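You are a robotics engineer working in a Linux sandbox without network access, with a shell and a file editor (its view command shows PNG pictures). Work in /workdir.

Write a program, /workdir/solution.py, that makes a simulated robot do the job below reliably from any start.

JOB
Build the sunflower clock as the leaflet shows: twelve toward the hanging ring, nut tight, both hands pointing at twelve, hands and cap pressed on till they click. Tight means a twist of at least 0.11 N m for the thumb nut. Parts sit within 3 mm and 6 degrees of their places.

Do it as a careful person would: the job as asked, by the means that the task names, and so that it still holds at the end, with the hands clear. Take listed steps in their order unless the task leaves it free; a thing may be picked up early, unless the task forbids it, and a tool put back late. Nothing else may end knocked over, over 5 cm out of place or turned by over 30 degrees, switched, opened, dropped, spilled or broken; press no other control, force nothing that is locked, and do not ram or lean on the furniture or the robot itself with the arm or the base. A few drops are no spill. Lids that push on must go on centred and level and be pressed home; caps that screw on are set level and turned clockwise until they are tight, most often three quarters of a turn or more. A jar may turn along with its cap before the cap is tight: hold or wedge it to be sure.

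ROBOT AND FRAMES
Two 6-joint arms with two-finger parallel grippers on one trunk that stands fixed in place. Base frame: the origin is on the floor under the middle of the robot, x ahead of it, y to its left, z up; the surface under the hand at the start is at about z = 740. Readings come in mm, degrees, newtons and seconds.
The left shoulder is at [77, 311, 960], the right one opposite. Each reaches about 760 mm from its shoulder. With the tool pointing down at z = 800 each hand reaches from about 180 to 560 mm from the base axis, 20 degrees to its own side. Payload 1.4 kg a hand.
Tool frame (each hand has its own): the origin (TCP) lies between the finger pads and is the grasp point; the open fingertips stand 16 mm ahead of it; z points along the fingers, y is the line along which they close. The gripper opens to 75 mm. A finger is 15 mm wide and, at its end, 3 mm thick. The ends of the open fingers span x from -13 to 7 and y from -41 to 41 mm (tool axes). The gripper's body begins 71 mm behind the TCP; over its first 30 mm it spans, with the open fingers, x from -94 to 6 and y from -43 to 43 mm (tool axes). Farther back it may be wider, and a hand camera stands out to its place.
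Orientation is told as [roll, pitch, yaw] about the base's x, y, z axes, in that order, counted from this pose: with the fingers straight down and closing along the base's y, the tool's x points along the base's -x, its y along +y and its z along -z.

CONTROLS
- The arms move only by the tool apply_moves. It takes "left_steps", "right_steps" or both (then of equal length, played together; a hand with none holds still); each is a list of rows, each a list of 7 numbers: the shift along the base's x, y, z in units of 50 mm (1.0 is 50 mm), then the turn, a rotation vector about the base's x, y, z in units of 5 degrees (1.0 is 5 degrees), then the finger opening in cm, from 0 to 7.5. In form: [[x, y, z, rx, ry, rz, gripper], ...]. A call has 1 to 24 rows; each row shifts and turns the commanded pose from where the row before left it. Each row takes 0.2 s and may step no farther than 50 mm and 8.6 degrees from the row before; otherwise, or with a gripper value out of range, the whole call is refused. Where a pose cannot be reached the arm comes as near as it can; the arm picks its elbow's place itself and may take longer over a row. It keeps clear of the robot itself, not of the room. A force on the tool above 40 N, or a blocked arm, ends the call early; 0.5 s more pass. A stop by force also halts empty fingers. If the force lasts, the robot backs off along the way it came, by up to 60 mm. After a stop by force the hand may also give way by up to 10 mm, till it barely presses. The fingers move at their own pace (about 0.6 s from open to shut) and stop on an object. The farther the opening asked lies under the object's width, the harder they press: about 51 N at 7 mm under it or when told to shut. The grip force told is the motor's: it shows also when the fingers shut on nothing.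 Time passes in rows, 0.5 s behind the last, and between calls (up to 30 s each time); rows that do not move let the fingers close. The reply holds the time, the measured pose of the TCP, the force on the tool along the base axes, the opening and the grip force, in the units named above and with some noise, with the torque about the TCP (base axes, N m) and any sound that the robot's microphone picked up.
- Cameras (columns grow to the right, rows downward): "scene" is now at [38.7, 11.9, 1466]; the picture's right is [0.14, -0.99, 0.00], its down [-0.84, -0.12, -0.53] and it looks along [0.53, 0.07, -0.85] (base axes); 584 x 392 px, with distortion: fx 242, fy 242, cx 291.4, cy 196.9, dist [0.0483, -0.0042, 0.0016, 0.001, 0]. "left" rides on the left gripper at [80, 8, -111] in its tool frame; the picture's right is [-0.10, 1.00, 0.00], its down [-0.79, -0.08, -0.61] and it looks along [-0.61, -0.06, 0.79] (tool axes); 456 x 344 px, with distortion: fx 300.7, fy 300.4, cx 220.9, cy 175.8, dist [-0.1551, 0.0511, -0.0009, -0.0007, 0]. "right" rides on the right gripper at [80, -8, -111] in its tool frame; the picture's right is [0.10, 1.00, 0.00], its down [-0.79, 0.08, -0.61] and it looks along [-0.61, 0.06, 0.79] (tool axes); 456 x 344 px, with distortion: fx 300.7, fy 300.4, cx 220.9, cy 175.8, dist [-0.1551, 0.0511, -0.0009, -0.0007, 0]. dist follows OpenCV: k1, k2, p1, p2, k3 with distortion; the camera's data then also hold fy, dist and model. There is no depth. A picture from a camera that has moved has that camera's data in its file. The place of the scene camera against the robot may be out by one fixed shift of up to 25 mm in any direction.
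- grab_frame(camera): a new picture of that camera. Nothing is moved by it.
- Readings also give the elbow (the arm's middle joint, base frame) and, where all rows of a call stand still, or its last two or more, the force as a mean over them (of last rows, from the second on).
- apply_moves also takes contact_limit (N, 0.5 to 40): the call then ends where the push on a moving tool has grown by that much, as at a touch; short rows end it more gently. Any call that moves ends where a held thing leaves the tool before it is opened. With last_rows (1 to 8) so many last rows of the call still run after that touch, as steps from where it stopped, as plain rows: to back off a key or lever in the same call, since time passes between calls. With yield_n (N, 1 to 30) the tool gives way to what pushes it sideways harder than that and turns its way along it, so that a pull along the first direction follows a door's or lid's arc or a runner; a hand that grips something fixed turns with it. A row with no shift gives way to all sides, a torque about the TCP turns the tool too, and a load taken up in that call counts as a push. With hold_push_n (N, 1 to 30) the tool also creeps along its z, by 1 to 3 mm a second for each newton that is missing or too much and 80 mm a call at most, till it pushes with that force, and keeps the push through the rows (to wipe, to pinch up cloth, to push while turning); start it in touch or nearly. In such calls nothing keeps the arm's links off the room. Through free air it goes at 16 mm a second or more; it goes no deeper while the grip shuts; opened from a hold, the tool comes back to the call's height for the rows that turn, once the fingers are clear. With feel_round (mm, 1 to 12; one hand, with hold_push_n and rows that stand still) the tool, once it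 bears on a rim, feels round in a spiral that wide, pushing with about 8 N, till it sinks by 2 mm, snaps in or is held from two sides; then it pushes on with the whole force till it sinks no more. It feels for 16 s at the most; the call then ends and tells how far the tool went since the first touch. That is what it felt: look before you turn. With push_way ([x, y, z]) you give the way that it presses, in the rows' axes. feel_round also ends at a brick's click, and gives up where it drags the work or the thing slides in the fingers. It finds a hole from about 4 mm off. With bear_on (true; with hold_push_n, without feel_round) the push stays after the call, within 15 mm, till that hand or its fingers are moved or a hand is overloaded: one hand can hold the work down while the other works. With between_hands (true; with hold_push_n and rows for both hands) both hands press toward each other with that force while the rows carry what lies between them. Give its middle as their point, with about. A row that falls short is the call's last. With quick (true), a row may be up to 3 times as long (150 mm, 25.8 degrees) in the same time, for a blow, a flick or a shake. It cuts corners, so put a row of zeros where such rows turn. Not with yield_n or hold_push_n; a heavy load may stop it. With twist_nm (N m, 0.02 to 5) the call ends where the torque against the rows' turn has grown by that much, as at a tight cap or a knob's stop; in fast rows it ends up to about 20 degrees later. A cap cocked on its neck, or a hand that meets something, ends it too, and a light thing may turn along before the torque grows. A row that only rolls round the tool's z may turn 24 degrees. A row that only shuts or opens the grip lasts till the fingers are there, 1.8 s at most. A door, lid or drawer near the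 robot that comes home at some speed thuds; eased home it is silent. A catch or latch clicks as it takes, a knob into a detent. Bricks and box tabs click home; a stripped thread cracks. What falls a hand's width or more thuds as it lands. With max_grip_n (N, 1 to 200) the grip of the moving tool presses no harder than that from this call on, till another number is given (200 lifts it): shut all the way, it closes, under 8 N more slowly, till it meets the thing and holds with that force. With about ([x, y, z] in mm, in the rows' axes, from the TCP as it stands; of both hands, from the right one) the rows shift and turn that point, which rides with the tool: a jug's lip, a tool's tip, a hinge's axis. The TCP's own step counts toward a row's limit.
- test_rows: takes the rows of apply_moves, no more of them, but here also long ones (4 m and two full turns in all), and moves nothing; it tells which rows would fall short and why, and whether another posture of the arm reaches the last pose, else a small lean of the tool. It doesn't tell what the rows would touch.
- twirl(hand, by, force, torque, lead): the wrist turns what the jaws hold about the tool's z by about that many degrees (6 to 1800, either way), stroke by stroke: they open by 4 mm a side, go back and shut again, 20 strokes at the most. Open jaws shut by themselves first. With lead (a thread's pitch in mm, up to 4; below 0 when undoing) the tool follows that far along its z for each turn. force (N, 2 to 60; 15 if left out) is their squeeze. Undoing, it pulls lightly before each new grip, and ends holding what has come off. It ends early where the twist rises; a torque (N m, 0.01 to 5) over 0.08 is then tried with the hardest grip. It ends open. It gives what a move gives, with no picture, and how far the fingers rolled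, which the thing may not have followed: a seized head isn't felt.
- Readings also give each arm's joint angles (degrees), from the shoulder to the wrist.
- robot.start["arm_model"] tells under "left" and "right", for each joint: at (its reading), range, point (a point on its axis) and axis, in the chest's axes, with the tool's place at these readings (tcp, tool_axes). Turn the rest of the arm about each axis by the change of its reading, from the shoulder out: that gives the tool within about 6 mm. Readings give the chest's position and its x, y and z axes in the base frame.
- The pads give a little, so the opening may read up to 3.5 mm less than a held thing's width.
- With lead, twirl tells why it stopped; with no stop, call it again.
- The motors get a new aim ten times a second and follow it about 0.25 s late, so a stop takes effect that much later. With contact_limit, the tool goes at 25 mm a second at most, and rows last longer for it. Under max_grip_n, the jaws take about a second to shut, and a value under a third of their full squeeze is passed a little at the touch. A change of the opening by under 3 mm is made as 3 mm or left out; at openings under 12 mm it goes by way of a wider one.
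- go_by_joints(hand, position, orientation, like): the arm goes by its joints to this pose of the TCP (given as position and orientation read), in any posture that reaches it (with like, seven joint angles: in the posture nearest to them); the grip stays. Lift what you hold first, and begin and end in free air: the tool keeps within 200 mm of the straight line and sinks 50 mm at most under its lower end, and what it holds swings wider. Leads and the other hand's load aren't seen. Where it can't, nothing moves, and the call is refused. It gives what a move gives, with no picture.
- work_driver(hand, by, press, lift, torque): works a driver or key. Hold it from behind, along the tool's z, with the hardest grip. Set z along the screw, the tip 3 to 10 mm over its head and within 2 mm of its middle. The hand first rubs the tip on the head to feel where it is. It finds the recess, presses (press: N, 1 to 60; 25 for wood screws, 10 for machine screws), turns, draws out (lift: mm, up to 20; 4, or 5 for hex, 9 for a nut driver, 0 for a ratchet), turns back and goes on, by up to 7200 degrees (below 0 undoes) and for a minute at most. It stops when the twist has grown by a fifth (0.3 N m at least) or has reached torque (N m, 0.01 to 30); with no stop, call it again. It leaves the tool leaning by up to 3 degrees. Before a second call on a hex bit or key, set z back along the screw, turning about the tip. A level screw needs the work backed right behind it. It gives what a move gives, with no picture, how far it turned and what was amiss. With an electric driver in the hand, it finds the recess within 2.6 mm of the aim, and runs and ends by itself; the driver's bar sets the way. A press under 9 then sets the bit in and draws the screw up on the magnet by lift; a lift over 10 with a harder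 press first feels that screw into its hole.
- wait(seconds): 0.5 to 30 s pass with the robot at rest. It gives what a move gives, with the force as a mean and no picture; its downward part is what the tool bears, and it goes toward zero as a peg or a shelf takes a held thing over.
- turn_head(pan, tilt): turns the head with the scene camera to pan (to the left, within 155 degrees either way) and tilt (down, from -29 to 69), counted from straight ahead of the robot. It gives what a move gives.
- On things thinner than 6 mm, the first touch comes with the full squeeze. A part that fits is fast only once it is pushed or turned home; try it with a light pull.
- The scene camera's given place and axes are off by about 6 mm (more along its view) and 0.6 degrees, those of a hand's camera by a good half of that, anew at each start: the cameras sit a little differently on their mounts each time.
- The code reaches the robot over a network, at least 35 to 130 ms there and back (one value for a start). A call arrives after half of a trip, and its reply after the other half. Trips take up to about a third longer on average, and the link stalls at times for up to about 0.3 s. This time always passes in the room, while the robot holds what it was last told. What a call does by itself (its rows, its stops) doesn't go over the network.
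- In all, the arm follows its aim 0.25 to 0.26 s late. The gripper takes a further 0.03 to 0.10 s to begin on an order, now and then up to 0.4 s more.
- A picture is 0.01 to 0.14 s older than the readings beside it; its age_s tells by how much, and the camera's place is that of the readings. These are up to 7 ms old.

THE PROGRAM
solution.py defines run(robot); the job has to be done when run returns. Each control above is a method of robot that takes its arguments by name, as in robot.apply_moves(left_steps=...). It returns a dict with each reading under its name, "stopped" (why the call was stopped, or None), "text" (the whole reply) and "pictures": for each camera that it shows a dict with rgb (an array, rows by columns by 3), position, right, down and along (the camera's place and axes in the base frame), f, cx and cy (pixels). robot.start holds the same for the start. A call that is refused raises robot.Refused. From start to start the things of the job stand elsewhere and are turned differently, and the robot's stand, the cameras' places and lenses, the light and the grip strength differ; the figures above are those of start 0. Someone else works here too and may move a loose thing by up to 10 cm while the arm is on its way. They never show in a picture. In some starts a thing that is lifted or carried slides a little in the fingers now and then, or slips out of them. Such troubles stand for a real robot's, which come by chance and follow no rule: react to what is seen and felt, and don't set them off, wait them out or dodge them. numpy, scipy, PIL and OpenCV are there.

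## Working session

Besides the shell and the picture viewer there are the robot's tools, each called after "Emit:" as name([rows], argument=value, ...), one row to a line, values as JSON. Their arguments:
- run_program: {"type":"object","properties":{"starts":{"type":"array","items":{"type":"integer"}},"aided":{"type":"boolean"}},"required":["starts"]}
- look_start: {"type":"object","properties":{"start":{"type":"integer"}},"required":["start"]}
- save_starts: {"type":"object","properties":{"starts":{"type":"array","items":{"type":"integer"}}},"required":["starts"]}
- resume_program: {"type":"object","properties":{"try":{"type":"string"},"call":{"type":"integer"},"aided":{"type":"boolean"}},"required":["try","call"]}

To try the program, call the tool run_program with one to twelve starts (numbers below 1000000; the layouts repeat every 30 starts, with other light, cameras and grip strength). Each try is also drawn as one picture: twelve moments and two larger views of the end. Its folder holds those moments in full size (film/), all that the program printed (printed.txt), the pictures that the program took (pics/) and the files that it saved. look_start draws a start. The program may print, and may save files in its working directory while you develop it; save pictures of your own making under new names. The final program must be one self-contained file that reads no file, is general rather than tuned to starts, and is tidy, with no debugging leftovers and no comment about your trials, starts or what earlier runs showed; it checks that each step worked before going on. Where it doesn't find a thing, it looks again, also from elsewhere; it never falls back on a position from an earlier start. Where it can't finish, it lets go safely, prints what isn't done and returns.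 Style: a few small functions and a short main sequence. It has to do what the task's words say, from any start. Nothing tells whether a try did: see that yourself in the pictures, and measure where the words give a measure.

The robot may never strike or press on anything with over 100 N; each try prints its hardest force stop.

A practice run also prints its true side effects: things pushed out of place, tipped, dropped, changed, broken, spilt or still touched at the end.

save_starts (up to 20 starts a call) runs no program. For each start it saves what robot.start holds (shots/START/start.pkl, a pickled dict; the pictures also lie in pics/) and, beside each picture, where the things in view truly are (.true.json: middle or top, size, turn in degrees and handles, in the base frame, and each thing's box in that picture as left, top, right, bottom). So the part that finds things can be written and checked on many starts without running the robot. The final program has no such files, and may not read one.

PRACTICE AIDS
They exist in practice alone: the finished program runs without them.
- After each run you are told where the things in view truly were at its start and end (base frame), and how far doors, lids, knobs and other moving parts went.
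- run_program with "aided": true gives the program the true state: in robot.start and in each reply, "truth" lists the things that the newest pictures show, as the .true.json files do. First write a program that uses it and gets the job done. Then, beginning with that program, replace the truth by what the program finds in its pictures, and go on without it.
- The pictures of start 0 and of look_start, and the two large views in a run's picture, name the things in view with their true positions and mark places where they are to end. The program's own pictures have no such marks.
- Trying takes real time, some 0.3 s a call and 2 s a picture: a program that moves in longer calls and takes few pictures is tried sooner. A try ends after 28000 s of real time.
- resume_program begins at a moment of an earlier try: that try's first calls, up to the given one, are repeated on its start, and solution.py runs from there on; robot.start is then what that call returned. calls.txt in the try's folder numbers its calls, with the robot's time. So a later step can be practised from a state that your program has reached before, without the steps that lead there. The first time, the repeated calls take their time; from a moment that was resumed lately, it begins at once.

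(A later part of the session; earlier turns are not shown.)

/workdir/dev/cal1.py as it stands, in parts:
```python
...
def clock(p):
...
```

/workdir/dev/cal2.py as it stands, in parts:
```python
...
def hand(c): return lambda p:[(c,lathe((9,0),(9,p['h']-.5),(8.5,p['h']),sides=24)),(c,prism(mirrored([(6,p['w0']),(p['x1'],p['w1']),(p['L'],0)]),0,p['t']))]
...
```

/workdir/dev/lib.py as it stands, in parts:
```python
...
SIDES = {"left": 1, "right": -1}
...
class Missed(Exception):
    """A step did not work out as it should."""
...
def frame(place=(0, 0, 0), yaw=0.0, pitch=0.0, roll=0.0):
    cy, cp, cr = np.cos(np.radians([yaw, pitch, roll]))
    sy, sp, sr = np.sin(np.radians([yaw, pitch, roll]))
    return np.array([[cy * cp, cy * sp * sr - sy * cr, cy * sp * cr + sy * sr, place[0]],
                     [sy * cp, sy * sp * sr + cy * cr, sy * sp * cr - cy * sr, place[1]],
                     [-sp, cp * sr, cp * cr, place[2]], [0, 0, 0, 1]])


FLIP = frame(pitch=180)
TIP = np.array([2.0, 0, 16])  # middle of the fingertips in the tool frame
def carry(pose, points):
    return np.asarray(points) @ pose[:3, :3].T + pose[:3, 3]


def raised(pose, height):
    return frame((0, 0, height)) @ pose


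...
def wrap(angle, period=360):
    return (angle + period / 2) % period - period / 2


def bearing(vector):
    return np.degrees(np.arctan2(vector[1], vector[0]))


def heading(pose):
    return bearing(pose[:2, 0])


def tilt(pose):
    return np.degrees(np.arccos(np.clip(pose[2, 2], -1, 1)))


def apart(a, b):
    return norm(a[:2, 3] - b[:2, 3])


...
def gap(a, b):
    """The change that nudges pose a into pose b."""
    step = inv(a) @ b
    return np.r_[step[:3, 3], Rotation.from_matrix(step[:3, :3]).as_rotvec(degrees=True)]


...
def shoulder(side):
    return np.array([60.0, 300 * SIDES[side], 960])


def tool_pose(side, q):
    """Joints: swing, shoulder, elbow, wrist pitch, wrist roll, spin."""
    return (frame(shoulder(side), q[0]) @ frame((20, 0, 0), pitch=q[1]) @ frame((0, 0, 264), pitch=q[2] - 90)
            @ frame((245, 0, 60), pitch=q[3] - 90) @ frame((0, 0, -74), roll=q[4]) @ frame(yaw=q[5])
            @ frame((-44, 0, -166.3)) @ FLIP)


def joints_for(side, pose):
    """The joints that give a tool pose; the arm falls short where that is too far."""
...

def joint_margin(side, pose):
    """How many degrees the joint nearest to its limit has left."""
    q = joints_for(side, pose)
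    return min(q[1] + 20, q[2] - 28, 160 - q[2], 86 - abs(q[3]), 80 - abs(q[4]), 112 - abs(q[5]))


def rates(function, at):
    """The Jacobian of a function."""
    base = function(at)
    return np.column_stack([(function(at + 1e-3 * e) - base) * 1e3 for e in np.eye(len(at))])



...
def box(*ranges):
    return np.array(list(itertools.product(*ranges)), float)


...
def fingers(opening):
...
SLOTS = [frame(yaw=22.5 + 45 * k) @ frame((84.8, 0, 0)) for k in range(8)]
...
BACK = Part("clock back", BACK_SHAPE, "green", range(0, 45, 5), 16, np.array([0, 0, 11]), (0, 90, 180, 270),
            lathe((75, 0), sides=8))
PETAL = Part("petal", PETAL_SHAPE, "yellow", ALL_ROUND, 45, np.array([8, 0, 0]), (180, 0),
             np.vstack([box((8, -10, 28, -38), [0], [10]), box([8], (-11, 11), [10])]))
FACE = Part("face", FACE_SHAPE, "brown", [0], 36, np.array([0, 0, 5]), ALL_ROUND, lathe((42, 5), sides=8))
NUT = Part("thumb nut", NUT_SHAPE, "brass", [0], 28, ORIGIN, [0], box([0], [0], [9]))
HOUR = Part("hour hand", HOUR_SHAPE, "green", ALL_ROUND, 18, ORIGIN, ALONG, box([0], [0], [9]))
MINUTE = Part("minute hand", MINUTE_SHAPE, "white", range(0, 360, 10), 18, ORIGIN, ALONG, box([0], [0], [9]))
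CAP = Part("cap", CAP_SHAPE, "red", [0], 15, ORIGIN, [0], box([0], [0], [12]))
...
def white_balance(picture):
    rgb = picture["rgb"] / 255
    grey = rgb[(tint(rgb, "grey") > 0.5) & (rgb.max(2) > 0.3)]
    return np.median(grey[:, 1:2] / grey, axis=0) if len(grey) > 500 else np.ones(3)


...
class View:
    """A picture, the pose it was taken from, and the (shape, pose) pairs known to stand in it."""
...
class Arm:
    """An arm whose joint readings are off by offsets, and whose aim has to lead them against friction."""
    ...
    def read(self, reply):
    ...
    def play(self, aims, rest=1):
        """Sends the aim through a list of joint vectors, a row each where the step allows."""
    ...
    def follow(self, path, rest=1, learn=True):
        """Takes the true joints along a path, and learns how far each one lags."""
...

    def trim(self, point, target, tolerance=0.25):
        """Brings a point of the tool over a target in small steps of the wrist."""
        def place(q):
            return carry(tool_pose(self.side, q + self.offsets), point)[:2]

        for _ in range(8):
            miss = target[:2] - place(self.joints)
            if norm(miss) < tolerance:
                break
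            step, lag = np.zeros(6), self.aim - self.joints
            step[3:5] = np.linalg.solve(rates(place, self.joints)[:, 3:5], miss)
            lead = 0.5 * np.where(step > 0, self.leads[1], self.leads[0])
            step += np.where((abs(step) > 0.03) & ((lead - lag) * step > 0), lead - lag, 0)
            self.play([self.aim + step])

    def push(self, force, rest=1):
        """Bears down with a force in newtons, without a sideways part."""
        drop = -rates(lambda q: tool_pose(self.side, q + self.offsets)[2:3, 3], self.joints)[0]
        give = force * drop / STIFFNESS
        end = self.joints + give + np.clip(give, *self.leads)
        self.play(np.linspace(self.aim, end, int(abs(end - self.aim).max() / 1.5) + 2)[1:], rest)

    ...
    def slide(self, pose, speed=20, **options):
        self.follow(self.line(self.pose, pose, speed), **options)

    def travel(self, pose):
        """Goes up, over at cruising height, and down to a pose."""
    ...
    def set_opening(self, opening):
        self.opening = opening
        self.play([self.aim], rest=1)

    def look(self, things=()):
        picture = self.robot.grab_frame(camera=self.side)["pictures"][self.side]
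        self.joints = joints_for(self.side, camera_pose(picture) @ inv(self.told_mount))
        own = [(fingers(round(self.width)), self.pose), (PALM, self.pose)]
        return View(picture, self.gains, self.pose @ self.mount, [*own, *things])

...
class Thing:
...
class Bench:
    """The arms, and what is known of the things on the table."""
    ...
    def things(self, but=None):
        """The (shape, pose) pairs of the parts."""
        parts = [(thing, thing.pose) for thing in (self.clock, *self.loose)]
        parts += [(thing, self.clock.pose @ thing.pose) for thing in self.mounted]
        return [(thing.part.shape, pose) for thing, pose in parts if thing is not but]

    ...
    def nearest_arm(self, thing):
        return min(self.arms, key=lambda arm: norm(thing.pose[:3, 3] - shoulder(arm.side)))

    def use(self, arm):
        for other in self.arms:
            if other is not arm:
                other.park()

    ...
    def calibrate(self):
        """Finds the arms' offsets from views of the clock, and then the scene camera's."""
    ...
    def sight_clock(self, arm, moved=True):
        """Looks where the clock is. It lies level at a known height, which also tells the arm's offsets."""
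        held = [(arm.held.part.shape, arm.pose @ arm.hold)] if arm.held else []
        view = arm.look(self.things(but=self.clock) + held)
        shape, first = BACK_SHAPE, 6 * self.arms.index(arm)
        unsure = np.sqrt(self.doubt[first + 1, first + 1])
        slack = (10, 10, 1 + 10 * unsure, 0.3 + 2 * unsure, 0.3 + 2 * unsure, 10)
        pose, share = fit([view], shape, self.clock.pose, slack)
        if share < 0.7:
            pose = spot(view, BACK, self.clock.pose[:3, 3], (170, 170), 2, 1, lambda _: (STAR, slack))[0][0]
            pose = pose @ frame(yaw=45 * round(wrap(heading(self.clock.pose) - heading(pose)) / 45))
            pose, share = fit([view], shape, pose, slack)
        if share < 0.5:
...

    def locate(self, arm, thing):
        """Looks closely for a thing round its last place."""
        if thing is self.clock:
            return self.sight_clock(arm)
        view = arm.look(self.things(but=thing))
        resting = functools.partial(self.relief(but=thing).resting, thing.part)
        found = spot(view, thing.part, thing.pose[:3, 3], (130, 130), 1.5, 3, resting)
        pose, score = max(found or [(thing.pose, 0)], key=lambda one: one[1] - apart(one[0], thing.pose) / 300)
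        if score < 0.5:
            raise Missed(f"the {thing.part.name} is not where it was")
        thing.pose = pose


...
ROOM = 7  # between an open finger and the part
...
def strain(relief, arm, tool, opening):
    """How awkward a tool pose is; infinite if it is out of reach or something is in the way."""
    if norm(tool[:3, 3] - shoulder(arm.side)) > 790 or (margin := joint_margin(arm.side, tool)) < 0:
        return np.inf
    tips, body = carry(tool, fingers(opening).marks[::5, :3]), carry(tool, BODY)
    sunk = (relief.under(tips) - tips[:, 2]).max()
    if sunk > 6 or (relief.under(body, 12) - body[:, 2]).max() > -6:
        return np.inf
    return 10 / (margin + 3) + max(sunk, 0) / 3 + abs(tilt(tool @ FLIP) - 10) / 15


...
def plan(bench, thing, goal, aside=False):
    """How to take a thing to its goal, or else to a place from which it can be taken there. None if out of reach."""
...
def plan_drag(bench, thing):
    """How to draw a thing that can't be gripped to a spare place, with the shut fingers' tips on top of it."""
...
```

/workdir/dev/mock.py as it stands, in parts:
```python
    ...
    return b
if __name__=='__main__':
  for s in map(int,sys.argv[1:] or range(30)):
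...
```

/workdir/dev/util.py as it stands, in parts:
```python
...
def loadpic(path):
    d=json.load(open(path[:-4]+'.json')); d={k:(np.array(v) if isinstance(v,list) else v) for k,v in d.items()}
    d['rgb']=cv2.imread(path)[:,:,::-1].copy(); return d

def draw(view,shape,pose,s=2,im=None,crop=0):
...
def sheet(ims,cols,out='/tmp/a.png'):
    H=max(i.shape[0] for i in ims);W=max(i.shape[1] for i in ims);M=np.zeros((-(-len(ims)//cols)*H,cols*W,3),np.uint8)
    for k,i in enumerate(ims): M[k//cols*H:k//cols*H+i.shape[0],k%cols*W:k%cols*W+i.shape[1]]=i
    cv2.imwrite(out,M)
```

```bash
cd /workdir; cat > src/f_steps.py <<'E'


# ---------------------------------------------------------------- handling

HOVER = 60
PECKS = [(0, 0), (0, 0), (1, 0), (-1, 0), (0, 1), (0, -1), (1.5, 1.5), (-1.5, -1.5), (1.5, -1.5), (-1.5, 1.5)]


def close_in(bench, thing, choose):
    """Hovers over a thing and looks at it closely, till the plan chosen for it stays the same."""
    step = choose()
    for _ in range(4):
        bench.use(step.arm)
        step.arm.opening = 75
        step.arm.travel(raised(step.tool, HOVER))
        bench.locate(step.arm, thing)
        last, step = step, choose()
        if step.arm is last.arm and abs(gap(last.tool, step.tool)).max() < 40:
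            return step
    raise Missed(f"no grip on the {thing.part.name} was found")


def pick(bench, thing, arm, tool):
    """Grips a thing with the fingertips down on what it lies on, and sees how it sits in the hand."""
    part = thing.part
    arm.opening = part.width + 2 * ROOM
    arm.slide(raised(tool, part.shape.points[:, 2].max() - part.hold[2] + 6))
    arm.trim(TIP, carry(tool, TIP), 1.5)
    arm.slide(raised(frame(np.r_[arm.pose[:2, 3] - arm.pose[:2, 3], tool[2, 3] - arm.pose[2, 3]]) @ arm.pose,
                     0 if part is BACK else -4), 10, learn=False)
    if arm.pose[2, 3] - tool[2, 3] > 4.5:
        raise Missed(f"the fingers did not get down beside the {part.name}")
    arm.set_opening(0)
    if abs(arm.width + 1 - part.width) > 4:
        raise Missed(f"the {part.name} was not caught")
    arm.held, arm.hold = thing, inv(arm.pose) @ thing.pose


def let_go(arm, rise=30):
    if arm.held:
        arm.held.pose, arm.held = arm.pose @ arm.hold, None
    arm.set_opening(min(arm.width + 2 * ROOM, 75))
    arm.slide(raised(arm.pose, rise))


def lift(bench, thing, arm, tool):
    pick(bench, thing, arm, tool)
    tips = carry(arm.pose, box((-2, 6), [0], [16]))
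    guess = arm.pose @ arm.hold
    guess[2, 3] = tips[:, 2].min() - thing.part.hold[2]
    arm.hold = inv(arm.pose) @ guess
    bench.sight_hold(arm, (3, 3, 0.5, 0.5, 0.5, 10))
    arm.slide(raised(arm.pose, 15))


def set_down(arm, pose):
    tool = pose @ inv(arm.hold)
    arm.travel(raised(tool, 12))
    arm.slide(raised(tool, -3), 8, learn=False)
    let_go(arm)


def drag(thing, arm, tool, target):
    """Draws a thing along with the shut fingers' tips on top of it."""
    arm.opening = 0
    arm.slide(raised(tool, 12))
    arm.slide(raised(tool, -8), 8, learn=False)
    point = carry(tool, TIP) + target[:3, 3] - thing.pose[:3, 3]
    point[2] = carry(tool, TIP)[2]
    end = frame(point, bearing(point - shoulder(arm.side)), -10) @ FLIP @ frame(-TIP)
    arm.follow(arm.line(raised(tool, -8), raised(end, -8), 12), learn=False)
    arm.slide(raised(arm.pose, 30))
    thing.pose = target


def fetch(bench, thing, goal, aside=False):
    """Takes a thing into a hand that can bring it to its goal, or else only moves it out of the way."""
    for _ in range(5):
        step = close_in(bench, thing, lambda: plan(bench, thing, goal, aside) or plan_drag(bench, thing))
        if step.kind == "drag":
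            drag(thing, *step[:3])
            continue
        lift(bench, thing, step.arm, step.tool)
        if step.kind == "set":
            return step.arm, inv(goal) @ step.target
        set_down(step.arm, step.target)
        if aside:
            return None
    raise Missed(f"the {thing.part.name} can't be brought to its place")


def shift_clock(bench, goal):
    """Slides the clock back over the board by its boss."""
    step = close_in(bench, bench.clock, lambda: plan(bench, bench.clock, goal))
    pick(bench, bench.clock, step.arm, step.tool)
    step.arm.slide(goal @ inv(step.arm.hold), 15, learn=False)
    let_go(step.arm, HOVER)
    bench.sight_clock(step.arm)


def insert(bench, arm, seat, point, entry):
    """Lowers the held part onto its seat; a point of it has to find its way in at a height over the seat."""
    def goal():
        return bench.clock.pose @ seat

    arm.travel(raised(goal(), entry + 25) @ inv(arm.hold))
    bench.sight_clock(arm)
    for peck in PECKS:
        arm.slide(raised(goal(), entry + 5) @ inv(arm.hold))
        bench.sight_clock(arm, moved=False)
        bench.sight_hold(arm, (1, 1, 1, 1, 1, 2))
        target = carry(goal(), point + np.r_[peck, 0])
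        if arm.sink(carry(arm.hold, point), target, entry) < entry / 2:
            return
    raise Missed(f"the {arm.held.part.name} did not go in")


def mount(bench, arm, seat):
    thing = arm.held
    let_go(arm, 45)
    bench.loose.remove(thing)
    thing.pose = seat
    bench.mounted.append(thing)
    bench.sight_clock(arm)
    view = arm.look(bench.things(but=thing))
    pose, share = fit([view], thing.part.shape, bench.clock.pose @ seat, (5, 5, 2, 3, 3, 5))
    return gap(bench.clock.pose @ seat, pose), share


# ---------------------------------------------------------------- the steps

def free_slot(bench, petal, clock):
    """The free slot that suits the hand nearest to a petal, and how far it is turned from facing that hand."""
    side = bench.nearest_arm(petal).side
    facing = bearing(shoulder(side) - clock[:3, 3])
    slots = [(slot, wrap(heading(clock @ slot) - facing)) for slot in SLOTS
             if all(thing.pose is not slot for thing in bench.mounted)]
    return min(slots, key=lambda one: SIDES[side] * one[1] if abs(one[1]) < 85 else 100 + abs(one[1]))


def centre_clock(bench):
    """Brings the clock back to where both hands reach it."""
    goal = frame(bench.work_spot, heading(bench.clock.pose))
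    way = np.linspace(bench.clock.pose[:2, 3], goal[:2, 3], 6)
    for thing in bench.loose:
        distances = norm(carry(thing.pose, thing.part.shape.points)[:, None, :2] - way, axis=2).min(0)
        if distances[-1] < 150 or distances.min() < 100:
            place = goal @ free_slot(bench, thing, goal)[0] if thing.part is PETAL else raised(goal, 10)
            fetch(bench, thing, place, aside=True)
    if apart(bench.clock.pose, goal) > 20:
        shift_clock(bench, goal)


def set_petal(bench):
    petal = min((thing for thing in bench.loose if thing.part is PETAL),
                key=lambda thing: (bench.nearest_arm(thing).side == "left", apart(thing.pose, bench.clock.pose)))
    slot, turn = free_slot(bench, petal, bench.clock.pose)
    if abs(turn) > 85:
        shift_clock(bench, frame(bench.work_spot, heading(bench.clock.pose) - np.clip(turn, -110, 110)))
        slot, turn = free_slot(bench, petal, bench.clock.pose)
    arm, _ = fetch(bench, petal, bench.clock.pose @ slot)
    insert(bench, arm, slot, np.array([-37.0, 0, 0]), 7.35)
    mount(bench, arm, slot)


def run(robot):
    bench = Bench(robot)
    bench.calibrate()
    centre_clock(bench)
    for _ in range(8):
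        set_petal(bench)
E
python - <<'E'
import re
p='/workdir/src/d_arm.py';s=open(p).read()
a=s.index('    def trim(');b=s.index('    def push(')
s=s[:a]+'''    def step_toward(self, point, target, drop=0.0):
        """Moves a point of the tool over a target with the wrist, and down with the shoulder."""
        def place(q):
            return carry(tool_pose(self.side, q + self.offsets), point)

        step, lag, used = np.zeros(6), self.aim - self.joints, [1, 3, 4]
        slopes, miss = rates(place, self.joints), target[:2] - place(self.joints)[:2]
        step[1] = -drop / slopes[2, 1]
        step[3:5] = np.linalg.solve(slopes[:2, 3:5], miss - slopes[:2, 1] * step[1])
        lead = 0.65 * np.where(step > 0, self.leads[1], self.leads[0])
        step += np.where((abs(step) > 0.04) & ((lead - lag) * step > 0), lead - lag, 0)
        self.play([self.aim + step], rest=0)

    def trim(self, point, target, tolerance=0.3):
        """Brings a point of the tool over a target in small steps of the wrist."""
        for _ in range(8):
            if norm((carry(self.pose, point) - target)[:2]) < tolerance:
                break
            self.step_toward(point, target)

    def sink(self, point, target, entry):
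        """Lowers a point of the tool straight toward a target, and tells how far above it it was held up."""
        def height():
            return carry(self.pose, point)[2] - target[2]

        for _ in range(6):
            if height() < entry + 2.5:
                break
            self.step_toward(point, target, min(height() - entry - 1.5, 3))
        self.trim(point, target)
        for _ in range(int(height() + 5) // 2):
            self.step_toward(point, target, 2)
        return height()

'''+s[b:]
s=s.replace(", used = np.zeros(6), self.aim - self.joints, [1, 3, 4]"," = np.zeros(6), self.aim - self.joints")
open(p,'w').write(s)
p='/workdir/src/e_bench.py';s=open(p).read()
s=s.replace('''    def locate(self, arm, thing):''','''    def sight_hold(self, arm, slack):
        """Looks how the held part sits in the hand."""
        view = arm.look(self.things(but=arm.held))
        pose, share = fit([view], arm.held.part.shape, arm.pose @ arm.hold, slack)
        if share < 0.4:
            raise Missed(f"the {arm.held.part.name} is not in the hand")
        arm.hold = inv(arm.pose) @ pose

    def locate(self, arm, thing):''')
s=s.replace('''        held = [(arm.held.part.shape, arm.pose @ arm.hold)] if arm.held else []
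        view = arm.look(self.things(but=self.clock) + held)
''','''        view = arm.look(self.things(but=self.clock))
''')
s=s.replace('''        parts = [(thing, thing.pose) for thing in (self.clock, *self.loose)]
''','''        held = {arm.held: arm.pose @ arm.hold for arm in self.arms if arm.held}
        parts = [(thing, held.get(thing, thing.pose)) for thing in (self.clock, *self.loose)]
''')
s=s.replace('''    return 10 / (margin + 3) + max(sunk, 0) / 3 + abs(tilt(tool @ FLIP) - 10) / 15''','''    return 10 / (margin + 3) + max(sunk, 0) / 3 + abs(tilt(tool @ FLIP) - 10) / 15 + abs(q[5]) / 300''')
s=s.replace('''    if norm(tool[:3, 3] - shoulder(arm.side)) > 790 or (margin := joint_margin(arm.side, tool)) < 0:
''','''    if norm(tool[:3, 3] - shoulder(arm.side)) > 790 or (margin := joint_margin(q := joints_for(arm.side, tool))) < 0:
''')
open(p,'w').write(s)
p='/workdir/src/a_geometry.py';s=open(p).read()
s=s.replace('def joint_margin(side, pose):','def joint_margin(q):').replace('''    q = joints_for(side, pose)
    return min(q[1]''','''    return min(q[1]''')
open(p,'w').write(s)
E
cat > dev/shim.py <<'E'


# ---------------------------------------------------------------- development shim
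import pickle, time, os, traceback, base64, zlib
np.set_printoptions(precision=1, suppress=True, linewidth=200)
LOG, FITS, MARKS = [], [], []
NOW = {"t": 0.0, "n": 0, "pic": 0, "truth": [], "bench": None, "loud": True}
ALL_PARTS = {p.name: p for p in (BACK, PETAL, FACE, NUT, HOUR, MINUTE, CAP)}
RESUME = None
TRUE_NAMES = {"petal": "wooden petal", "face": "seed face", "cap": "end cap"}


def shape_name(shape):
    for k, v in globals().items():
        if v is shape:
            return k
    for w in range(-3, 80):
        if fingers(w) is shape:
            return f"fingers({w})"


class Spy:
    def __init__(self, robot):
        self.real, self.start, self.Refused = robot, robot.start, robot.Refused

    def __getattr__(self, name):
        if name.startswith("__") or name == "real":
            raise AttributeError(name)

        def call(**kw):
            r = getattr(self.real, name)(**kw)
            NOW["n"] += 1
            NOW["t"] = r.get("t", NOW["t"])
            NOW["reply"] = r
            if r.get("pictures"):
                NOW["pic"] = NOW["n"]
                NOW["truth"] = r.get("truth", [])
            b = NOW["bench"]
            LOG.append((NOW["n"], name, kw, {k: v for k, v in r.items() if k != "pictures"},
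                        b and [(a.aim.copy(), a.offsets.copy()) for a in b.arms]))
            extra = [l for l in r["text"].split("\n") if l and not l.startswith(("left_", "right_", "chest", "head", "t:")) and "joints allow" not in l]
            if extra and name != "grab_frame":
                say("   >>", name, " | ".join(extra)[:300])
            return r
        return call


def say(*a):
    line = " ".join(str(x) for x in [f"[{NOW['n']} {NOW['t']:.0f}s]", *[round(float(x), 2) if isinstance(x, (float, np.floating)) else x for x in a]])
    with open("say.txt", "a") as f:
        f.write(line + "\n")


def pp(P):
    return np.r_[P[:3, 3], heading(P)]


def true_near(thing, pose):
    t = [t for t in NOW["truth"] if t["name"] == TRUE_NAMES.get(thing.part.name, thing.part.name)]
    if not t:
        return ""
    t = min(t, key=lambda t: norm(np.array(t["centre"]) - pose[:3, 3]))
    return f"true {t['centre']} {t['yaw']} tilt {t['tilt']}"


def state(b):
    things = [b.clock, *b.loose, *b.mounted]
    idx = lambda t: None if t is None else [i for i, u in enumerate(things) if u is t][0]
    return pickle.dumps(dict(
        bench={k: v for k, v in vars(b).items() if k not in ("robot", "arms", "clock", "loose", "mounted")},
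        things=[{**vars(t), "part": t.part.name} for t in things], nloose=len(b.loose),
        arms=[{**{k: v for k, v in vars(a).items() if k != "robot"}, "held": idx(a.held)} for a in b.arms], n=NOW["n"], t=NOW["t"]))


def restore(blob, robot):
    d = pickle.loads(blob)
    b = Bench.__new__(Bench)
    vars(b).update(d["bench"], robot=robot)
    things = []
    for t in d["things"]:
        th = Thing(ALL_PARTS[t["part"]], t["pose"])
        vars(th).update({k: v for k, v in t.items() if k != "part"})
        things.append(th)
    b.clock, b.loose, b.mounted = things[0], things[1:1 + d["nloose"]], things[1 + d["nloose"]:]
    for t in b.mounted:
        t.pose = next((s for s in SLOTS if np.allclose(s, t.pose)), t.pose)
    b.arms = []
    for a in d["arms"]:
        arm = Arm.__new__(Arm)
        vars(arm).update(a, robot=robot, held=None if a["held"] is None else things[a["held"]])
        b.arms.append(arm)
    NOW["n"], NOW["t"], NOW["bench"] = d["n"], d["t"], b
    return b


def dump():
    pickle.dump(dict(log=LOG, fits=FITS, marks=MARKS), open("log.pkl", "wb"))


def brief(x):
    if isinstance(x, Thing):
        return f"{x.part.name}{pp(x.pose)}"
    if isinstance(x, Arm):
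        return x.side[0].upper()
    if isinstance(x, Part):
        return x.name
    if isinstance(x, Plan):
        return f"{x.kind} {x.arm.side[0].upper()} tool{pp(x.tool @ FLIP)} lean {tilt(x.tool @ FLIP):.0f} to{pp(x.target)}"
    if isinstance(x, np.ndarray):
        return str(pp(x) if x.shape == (4, 4) else x)
    if isinstance(x, (tuple, list)):
        return "(" + " ".join(brief(y) for y in x) + ")"
    if isinstance(x, (float, np.floating)):
        return f"{x:.2f}"
    if isinstance(x, Bench) or callable(x):
        return ""
    return str(x)


def trace(owner, name, after=None, before=True, mark=True):
    ns = globals() if owner is None else None
    f = ns.get(name) if ns else getattr(owner, name, None)
    if f is None:
        return

    @functools.wraps(f)
    def g(*a, **k):
        if mark and NOW["bench"] and NOW["bench"].clock.pose is not None:
            MARKS.append((NOW["n"], name, state(NOW["bench"])))
        if before:
            say(name, *[brief(x) for x in a])
        pre = NOW["bench"] and dict(clock=NOW["bench"].clock.pose, holds=[x.hold for x in NOW["bench"].arms])
        try:
            r = f(*a, **k)
        except Missed as e:
            if not getattr(e, "told", 0):
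                say("  MISSED in", name, e)
                e.told = 1
            raise
        if after:
            after(r, pre, *a, **k)
        return r
    if ns:
        ns[name] = g
    else:
        setattr(owner, name, g)


_fit = fit


def fit(views, shape, guess, slack, reaches=(12, 8, 5, 3, 2, 2), **k):
    pose, share = _fit(views, shape, guess, slack, reaches, **k)
    FITS.append(dict(n=NOW["pic"], views=[(getattr(v, "number", None), v.pose.copy(), [(shape_name(s), p.copy()) for s, p in v.things]) for v in views],
                     shape=shape_name(shape), guess=guess.copy(), slack=slack, reaches=reaches, pose=pose, share=share))
    NOW["share"] = share
    return pose, share


_view = View.__init__


def _view_init(self, *a, **k):
    _view(self, *a, **k)
    self.number = NOW["pic"]


View.__init__ = _view_init
_bench = Bench.__init__


def _bench_init(self, robot):
    _bench(self, robot)
    NOW["bench"] = self


Bench.__init__ = _bench_init
E
cat > dev/traces.py <<'E'

ret = lambda r, pre, *a, **k: say("  ->", brief(r))
for _n in "attempt centre_clock set_petal set_face screw_nut press_on shift_clock fetch set_down drag insert lift put_away".split():
    trace(None, _n)
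trace(None, "close_in", ret, before=False, mark=False)
trace(None, "mount", ret)
trace(None, "pick", lambda r, pre, b, th, arm, tool: say("  picked off", gap(tool, arm.pose), "dz", arm.pose[2, 3] - tool[2, 3], "w", arm.width, "F", arm.force), before=False, mark=False)
trace(Bench, "sight_clock", lambda r, pre, b, arm, **k: say("  clock", pp(b.clock.pose), "d", gap(pre["clock"], b.clock.pose), "tilt", tilt(b.clock.pose), "share", NOW["share"], "offs", arm.offsets, true_near(b.clock, b.clock.pose)), before=False, mark=False)
trace(Bench, "sight_hold", lambda r, pre, b, arm, *a, **k: say("  hold", np.r_[arm.hold[:3, 3]], "d", gap(pre["holds"][b.arms.index(arm)], arm.hold), "share", NOW["share"], "at", pp(arm.pose @ arm.hold), "tilt", tilt(arm.pose @ arm.hold), true_near(arm.held, arm.pose @ arm.hold)), before=False, mark=False)
trace(Bench, "locate", lambda r, pre, b, arm, th: say("  located", brief(th), "tilt", tilt(th.pose), true_near(th, th.pose)), before=False, mark=False)
trace(Bench, "survey", lambda r, pre, b: say("survey", b.scene_shift, "tray", pp(b.tray), "clock", pp(b.clock.pose), *[brief(t) for t in b.loose]), before=False, mark=False)
trace(Arm, "find_fingers", lambda r, pre, arm: say("  mount", gap(arm.told_mount, arm.mount), NOW["share"]), before=False, mark=False)
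trace(Arm, "step_toward", lambda r, pre, arm, point, target, drop=0: say("     step", drop * 1.0, (carry(arm.pose, point) - target).round(2), "lag", arm.aim - arm.joints, "F", arm.force), before=False, mark=False)
_run = run


def run(robot):
    robot = Spy(robot)
    t0 = time.time()
    try:
        if "main" in globals():
            main(restore(RESUME, robot) if RESUME else Bench(robot))
        else:
            if RESUME:
                Bench.__init__ = lambda self, robot: (vars(self).update(vars(restore(RESUME, robot))), NOW.update(bench=self))[0]
                Bench.calibrate = lambda self: None
            _run(robot)
    except Exception:
        say(traceback.format_exc())
        print(traceback.format_exc()[-700:])
    finally:
        if NOW["bench"] and NOW["bench"].clock.pose is not None:
            MARKS.append((NOW["n"], "end", state(NOW["bench"])))
        dump()
        print("calls", NOW["n"], "sim", NOW["t"], "real", round(time.time() - t0), "cpu", round(time.process_time()))
E
cat > dev/build.py <<'E'
"""build.py lib|dev|final|<name> [try call]   (resume from the last mark at that call)"""
import sys,glob,pickle,base64,zlib
mode=sys.argv[1]
src=''.join(open(f).read() for f in sorted(glob.glob('/workdir/src/*.py')))
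shim=open('/workdir/dev/shim.py').read()
open('/workdir/dev/lib.py','w').write(src+shim)
if mode=='lib': sys.exit()
if mode!='final':
    src+='\n'+shim
    if mode!='dev': src+='\n'+open(f'/workdir/dev/{mode}.py').read()
    src+='\n'+open('/workdir/dev/traces.py').read()
    if len(sys.argv)>2:
        d=glob.glob(f'/workdir/runs/{sys.argv[2]}*')[0]
        marks=[m for m in pickle.load(open(d+'/log.pkl','rb'))['marks'] if m[0]==int(sys.argv[3])]
        print('resume',d,[m[1] for m in marks])
        src+=f"\nRESUME = zlib.decompress(base64.b64decode({base64.b64encode(zlib.compress(marks[-1][2]))!r}))\n"
open('/workdir/solution.py','w').write(src)
compile(src,'solution.py','exec')
E
cat > dev/e2.py <<'E'
def main(bench):
    bench.calibrate()
    centre_clock(bench)
    for _ in range(2):
        set_petal(bench)
E
python dev/build.py e2; python dev/mock.py 0 9
```

```text
0 1 *p l10|clo l10|p r10 r10|p r10|p l10 l10|p l8|p l10|p l22|clo l10|p D81 l20 l10|p D173 l38 l10 l10|fac r22|thu l10|hou r10|min r10|cap l10 110
9 1 *p l16|*p r10|clo l22|p l10 r10|p l10|p l10|p l10|p l10|clo l10|p D83 l20 D87 l20 l3|clo l10|p D101 l20 l10|p D180 l38 l10|fac r34 l10|thu l10|hou r10|min r10|cap l10 166
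```

Emit:
run_program(starts=[0], aided=true)

```text
start 0: the program ran to its end; ended at 24 s after 15 calls; force stops 0; side effects: sc back is still touched; picture: runs/008_start0/film.png
truly, at the start (base frame, mm): clock back middle [546.0, 107.0, 794.0], turned -90.0 degrees; wooden petal middle [350.0, 313.0, 751.0], turned 137.0 degrees; wooden petal middle [330.0, 401.0, 750.0], turned 1.0 degrees; wooden petal middle [565.0, 330.0, 754.0], turned 90.0 degrees; wooden petal middle [640.0, 330.0, 754.0], turned 90.0 degrees; wooden petal middle [447.0, -310.0, 754.0], turned -60.0 degrees; wooden petal middle [409.0, -93.0, 754.0], turned 107.0 degrees; wooden petal middle [561.0, 504.0, 754.0], turned -82.0 degrees; wooden petal middle [688.0, 460.0, 754.0], turned -3.0 degrees; seed face middle [608.0, -134.0, 758.0], turned -90.0 degrees; thumb nut middle [485.0, 437.0, 753.0], turned -90.0 degrees; hour hand middle [438.0, -228.0, 753.0], turned -90.0 degrees; minute hand middle [558.0, -254.0, 753.0], turned -90.0 degrees; end cap middle [434.0, 357.0, 755.0], turned 126.0 degrees; sunflower clock parts board middle [534.0, 107.0, 744.0], turned -90.0 degrees; sponge middle [485.0, -555.0, 896.0]
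truly, at the end (base frame, mm): clock back middle [545.0, 107.0, 795.0], turned -90.0 degrees; wooden petal middle [350.0, 313.0, 751.0], turned 137.0 degrees; wooden petal middle [330.0, 401.0, 750.0], turned 1.0 degrees; wooden petal middle [565.0, 330.0, 754.0], turned 90.0 degrees; wooden petal middle [640.0, 330.0, 754.0], turned 90.0 degrees; wooden petal middle [447.0, -310.0, 754.0], turned -60.0 degrees; wooden petal middle [409.0, -93.0, 754.0], turned 107.0 degrees; wooden petal middle [561.0, 504.0, 754.0], turned -82.0 degrees; wooden petal middle [688.0, 460.0, 754.0], turned -3.0 degrees; seed face middle [608.0, -134.0, 758.0], turned -90.0 degrees; thumb nut middle [485.0, 437.0, 753.0], turned -90.0 degrees; minute hand middle [558.0, -254.0, 753.0], turned -90.0 degrees; end cap middle [434.0, 357.0, 755.0], turned 126.0 degrees; sunflower clock parts board middle [534.0, 107.0, 744.0], turned -90.0 degrees; sunflower clock leaflet middle [825.0, 117.0, 873.0], turned -89.0 degrees
Traceback (most recent call last):
  File "solution.py", line 1286, in run
    main(restore(RESUME, robot) if RESUME else Bench(robot))
    ~~~~^^^^^^^^^^^^^^^^^^^^^^^^^^^^^^^^^^^^^^^^^^^^^^^^^^^^
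  File "solution.py", line 1260, in main
    bench.calibrate()
    ~~~~~~~~~~~~~~~^^
  File "solution.py", line 737, in calibrate
    self.sight_clock(arm, moved=not self.doubt[12, 12])
    ~~~~~~~~~~~~~~~~^^^^^^^^^^^^^^^^^^^^^^^^^^^^^^^^^^^
  File "solution.py", line 1214, in g
    r = f(*a, **k)
  File "solution.py", line 753, in sight_clock
    raise Missed("the clock is not where it was")
<run_path>.Missed: the clock is not where it was

calls 15 sim 24.3 real 21 cpu 2
```

```bash
cd /workdir; ls runs/008_start0 runs/008_start0/pics; cut -c1-260 runs/008_start0/say.txt | head -30; cat > dev/fits.py <<'E'
"""fits.py try [n ...|a-b] [shape=NAME] [s=2] [cols=3] [crop=0] : overlay of the last fit(s) in each picture"""
import sys,glob;sys.path.insert(0,'/workdir/dev')
from util import *
import lib
from lib import *
def run_dir(t): return glob.glob(f'/workdir/runs/{t}*')[0]
def load(t): return pickle.load(open(run_dir(t)+'/log.pkl','rb'))
_g={}
def view_of(t,number,pose,things):
    d=run_dir(t);L=_g.setdefault(t,None) or load(t);_g[t]=L
    n0=L['log'][0][0]-1
    f=glob.glob(f'{d}/pics/{number:03d}_*.png')
    f=f[0];cam=f[:-4].split('_')[-1];p=loadpic(f)
    if cam=='scene': g=white_balance(p)
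    else: g=[a for a in pickle.loads(L['marks'][-1][2])['arms'] if a['side']==cam][0]['gains']
    return View(p,g,pose,[(eval(s),P) for s,P in things])
if __name__=='__main__':
    t=sys.argv[1];opt=dict(s='2',cols='3',crop='0',shape='',all='');ns=[]
    for a in sys.argv[2:]:
        if '=' in a: k,v=a.split('=');opt[k]=v
        elif '-' in a: ns+=range(int(a.split('-')[0]),int(a.split('-')[1])+1)
        else: ns.append(int(a))
    F=[f for f in load(t)['fits'] if (not ns or f['n'] in ns) and opt['shape'] in f['shape']]
    if not opt['all']:
        best={}
        for f in F:
            k=f['n'],f['shape']
            if k not in best or f['share']>best[k]['share']: best[k]=f
        F=list(best.values())
    ims=[]
    for f in F:
        v=view_of(t,*f['views'][0]);im=draw(v,eval(f['shape']),f['pose'],float(opt['s']),crop=int(opt['crop']))
        if v.rgb.shape[0]==344: im=im[::-1,::-1].copy()
        cv2.putText(im,f"{f['n']} {f['shape']} {f['share']:.2f}",(4,16),0,.55,(255,0,255),2);ims.append(im)
    sheet(ims,int(opt['cols']));print(len(ims))
E
python dev/fits.py 008 s=1.3
```

```text
runs/008_start0:
calls.txt
film
film.png
log.pkl
pics
printed.txt
say.txt
solution.py

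runs/008_start0/pics:
000_left.json
000_left.png
000_right.json
000_right.png
000_scene.json
000_scene.png
005_scene.json
005_scene.png
006_left.json
006_left.png
008_left.json
008_left.png
011_left.json
011_left.png
013_left.json
013_left.png
014_right.json
014_right.png
018_right.json
018_right.png
[5 5s]   mount [-2.3  0.6  7.9  0.   0.1  0.2] 0.92
[7 10s]   clock [527.1 115.8 772.9   2.7] d [-13.6  -5.8  -2.3  -0.   -0.    2.2] tilt 0.05 share 0.9 offs [ 0.2 -0.   0.5  1.5  0.9 -0.3] true [546.0, 107.0, 794.0] -90.0 tilt 0
[9 13s]   clock [529.4 118.3 773.2   2.4] d [ 2.4  2.4  0.2  0.   0.2 -0.4] tilt 0.2 share 0.88 offs [ 0.5  0.1  0.4  1.3  1.  -0.7] true [546.0, 107.0, 794.0] -90.0 tilt 0
[11 17s]   clock [528.9 119.6 772.1   1.9] d [-0.4  1.3 -1.1  0.3  0.  -0.4] tilt 0.41 share 0.86 offs [ 0.7 -0.5  1.2  0.9  0.7 -1.4] true [546.0, 107.0, 794.0] -90.0 tilt 0
[12 17s]   mount [ 4.8 -1.9 -1.6  0.1  0.   0. ] 0.91
[15 24s]   MISSED in sight_clock the clock is not where it was
[15 24s] Traceback (most recent call last):
  File "solution.py", line 1286, in run
    main(restore(RESUME, robot) if RESUME else Bench(robot))
    ~~~~^^^^^^^^^^^^^^^^^^^^^^^^^^^^^^^^^^^^^^^^^^^^^^^^^^^^
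  File "solution.py", line 1260, in main
    bench.calibrate()
    ~~~~~~~~~~~~~~~^^
  File "solution.py", line 737, in calibrate
    self.sight_clock(arm, moved=not self.doubt[12, 12])
    ~~~~~~~~~~~~~~~~^^^^^^^^^^^^^^^^^^^^^^^^^^^^^^^^^^^
  File "solution.py", line 1214, in g
    r = f(*a, **k)
  File "solution.py", line 753, in sight_clock
    raise Missed("the clock is not where it was")
<run_path>.Missed: the clock is not where it was
Traceback (most recent call last):
  File "/workdir/dev/fits.py", line 32, in <module>
    v=view_of(t,*f['views'][0]);im=draw(v,eval(f['shape']),f['pose'],float(opt['s']),crop=int(opt['crop']))
  File "/workdir/dev/fits.py", line 13, in view_of
    f=f[0];cam=f[:-4].split('_')[-1];p=loadpic(f)
      ~^^^
IndexError: list index out of range
```

View /tmp/a.png

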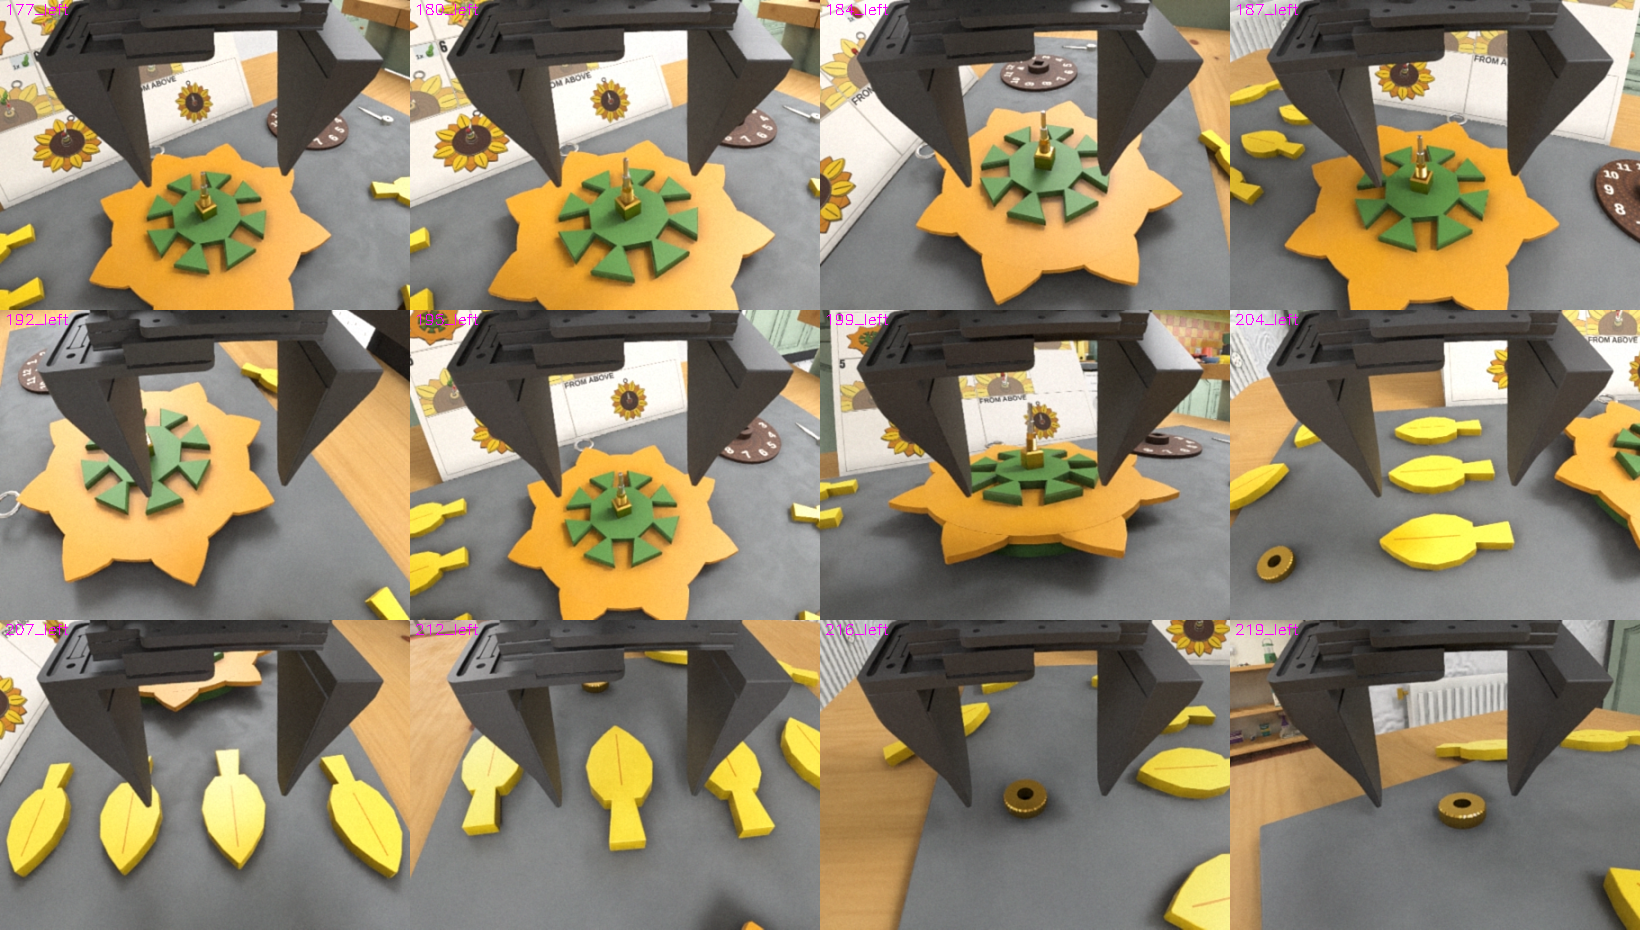

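```bash
cd /workdir; cat runs/008_start0/calls.txt; python - <<'E'
import pickle
for l in pickle.load(open('runs/008_start0/log.pkl','rb'))['log']: print(l[0],l[1],{k:(len(v) if isinstance(v,list) else v) for k,v in l[2].items()},l[3].get('t'),l[3].get('right_position'),l[3].get('right_wrist_force'))
E
```

```text
1 1.1 s turn_head
2 2.5 s apply_moves
3 5.4 s apply_moves
4 5.5 s grab_frame
5 5.9 s grab_frame
6 10.3 s apply_moves
7 10.3 s grab_frame
8 13.4 s apply_moves
9 13.5 s grab_frame
10 16.6 s apply_moves
11 16.6 s grab_frame
12 16.8 s grab_frame
13 20.2 s apply_moves
14 24.3 s apply_moves
15 24.4 s grab_frame
1 turn_head {'pan': 5, 'tilt': 58} 1.1 [299.3, -146.8, 973.6] [-0.2, 0.4, 0.2]
2 apply_moves {'left_steps': 4} 2.5 [299.2, -146.7, 973.6] [-0.3, -0.2, -0.3]
3 apply_moves {'right_steps': 12} 5.4 [259.2, -439.2, 1011.7] [5.0, -1.3, 0.7]
4 grab_frame {'camera': 'scene'} None None None
5 grab_frame {'camera': 'left'} None None None
6 apply_moves {'left_steps': 16} 10.3 [258.9, -439.3, 1011.6] [4.8, -0.7, 1.6]
7 grab_frame {'camera': 'left'} None None None
8 apply_moves {'left_steps': 12} 13.4 [258.7, -439.3, 1011.6] [3.8, -0.7, 1.0]
9 grab_frame {'camera': 'left'} None None None
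10 apply_moves {'left_steps': 11} 16.6 [258.4, -439.3, 1011.6] [3.2, -1.1, 0.6]
11 grab_frame {'camera': 'left'} None None None
12 grab_frame {'camera': 'right'} None None None
13 apply_moves {'left_steps': 14} 20.2 [258.1, -439.3, 1011.6] [3.7, -0.7, 0.8]
14 apply_moves {'right_steps': 18} 24.3 [431.8, 150.7, 881.8] [-16.5, -17.7, -9.2]
15 grab_frame {'camera': 'right'} None None None
```

View /workdir/runs/008_start0/film.png

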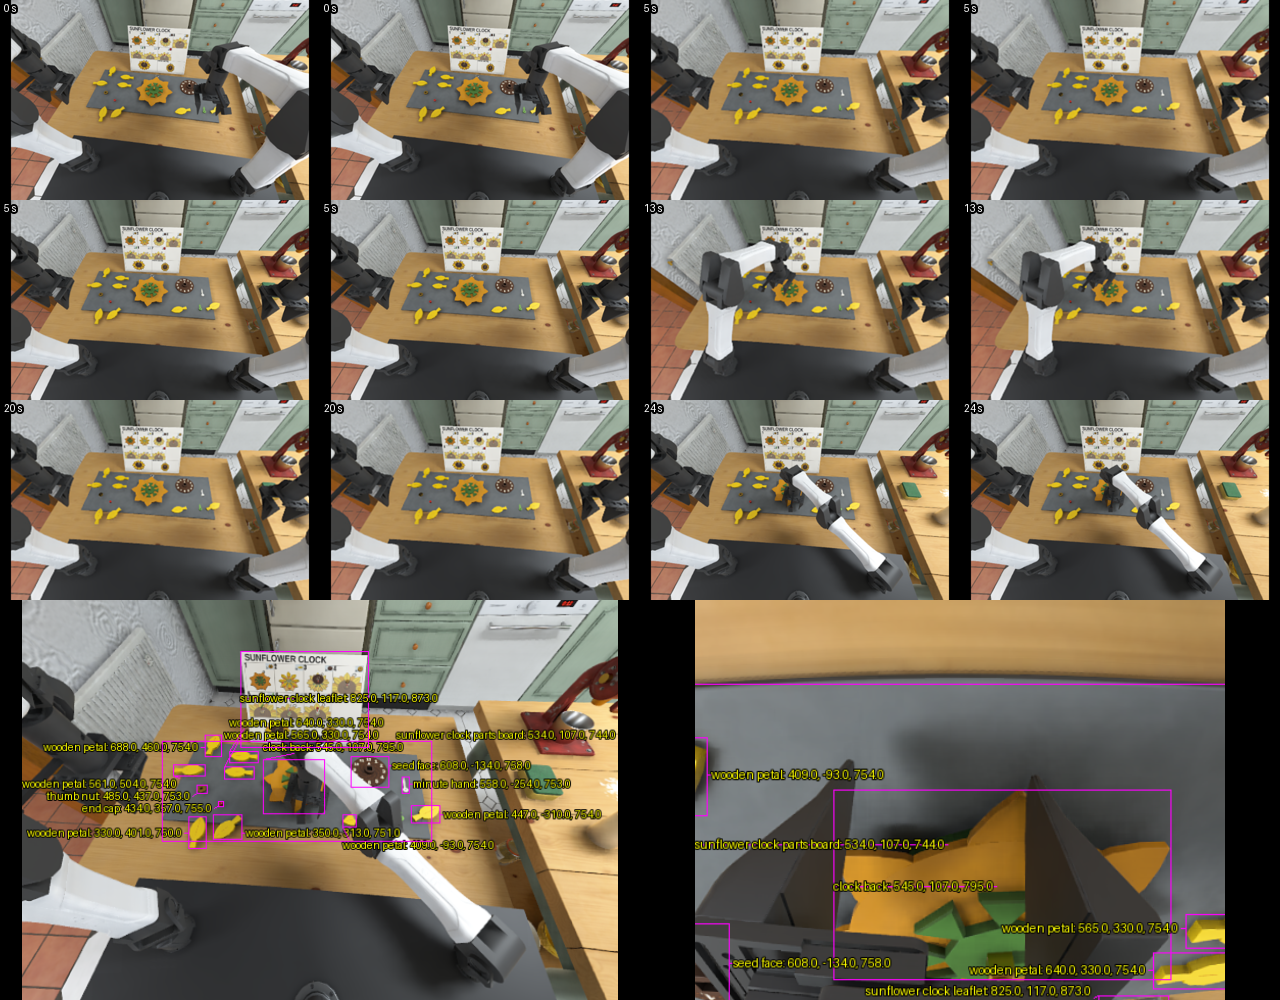

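```bash
cd /workdir; python - <<'E'
import pickle,sys
sys.path.insert(0,'dev')
from lib import *
L=pickle.load(open('runs/008_start0/log.pkl','rb'))['log']
l=L[13];print(l[3]['text']);print(l[4]);print(np.array(l[2]['right_steps']).round(2))
print(pp(tool_pose('right',l[4][1][0])))
E
```

```text
t: 24.3
left_position: [263.9, 439.0, 1016.2]
left_orientation: [0.7, -1.9, 1.0]
left_wrist_force: [3.1, 2.2, 2.1]
left_ft_torque: [-0.07, 0.01, -0.06]
left_width: 75.1
left_finger_force: 0.0
left_joint angles: [-29.6, 1.4, 0.0, 94.6, 82.0, 89.7, -28.5]
left_elbow: [82.7, 313.0, 1224.1]
right_position: [431.8, 150.7, 881.8]
right_orientation: [20.0, -13.2, -9.4]
right_wrist_force: [-16.5, -17.7, -9.2]
right_ft_torque: [1.41, -1.42, 0.08]
right_width: 75.1
right_finger_force: 0.1
right_joint angles: [46.8, 66.3, 0.0, 27.1, 62.8, 89.3, 54.0]
right_elbow: [239.1, -109.0, 1066.2]
right joints allow a turn about the tool's z of: [60.0, 0.0]
chest position: [-0.1, -0.1, 960.0]
chest axes: [[1.0, 0.0, 0.0], [0.0, 1.0, 0.0], [0.0, 0.0, 1.0]]
head pan, tilt: [5.1, 58.0]
[(array([ 29.5,   0.9,  95.3,  82.3,   0.1, -27.8]), array([ 0.7, -0.5,  1.2,  0.9,  0.7, -1.4])), (array([ 46.5,  68.8,  22.6,  87.4,   0.7, -54.8]), array([0., 0., 0., 0., 0., 0.]))]
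[[ 0.   0.   0.   0.  -0.  -0.   7.5]
 [ 0.8  0.3 -0.  -0.   0.  -0.2  7.5]
 [ 0.6  0.4 -0.  -0.   0.  -0.1  7.5]
 [ 0.5  0.5 -0.1 -0.   0.  -0.1  7.5]
 [ 0.5  0.5 -0.1 -0.  -0.  -0.1  7.5]
 [ 0.5  0.7 -0.1  0.3 -0.  -0.1  7.5]
 [ 0.4  0.7 -0.1 -0.   0.  -0.1  7.5]
 [ 0.3  0.7 -0.2 -0.   0.  -0.1  7.5]
 [ 0.2  0.8 -0.2 -0.   0.  -0.1  7.5]
 [ 0.1  0.8 -0.2 -0.   0.  -0.1  7.5]
 [ 0.   0.8 -0.2 -0.   0.  -0.1  7.5]
 [-0.1  0.9 -0.3 -0.   0.  -0.1  7.5]
 [-0.2  0.8 -0.3 -0.   0.  -0.1  7.5]
 [-0.3  0.8 -0.3 -0.   0.  -0.1  7.5]
 [-0.4  0.8 -0.3 -0.   0.  -0.1  7.5]
 [-0.6  0.7 -0.1 -0.   0.  -0.1  7.5]
 [ 0.2  0.2 -0.2  0.4 -0.3  0.   7.5]
 [ 0.   0.   0.  -0.   0.  -0.   7.5]]
[371.4  83.  869.4 171.6]
```

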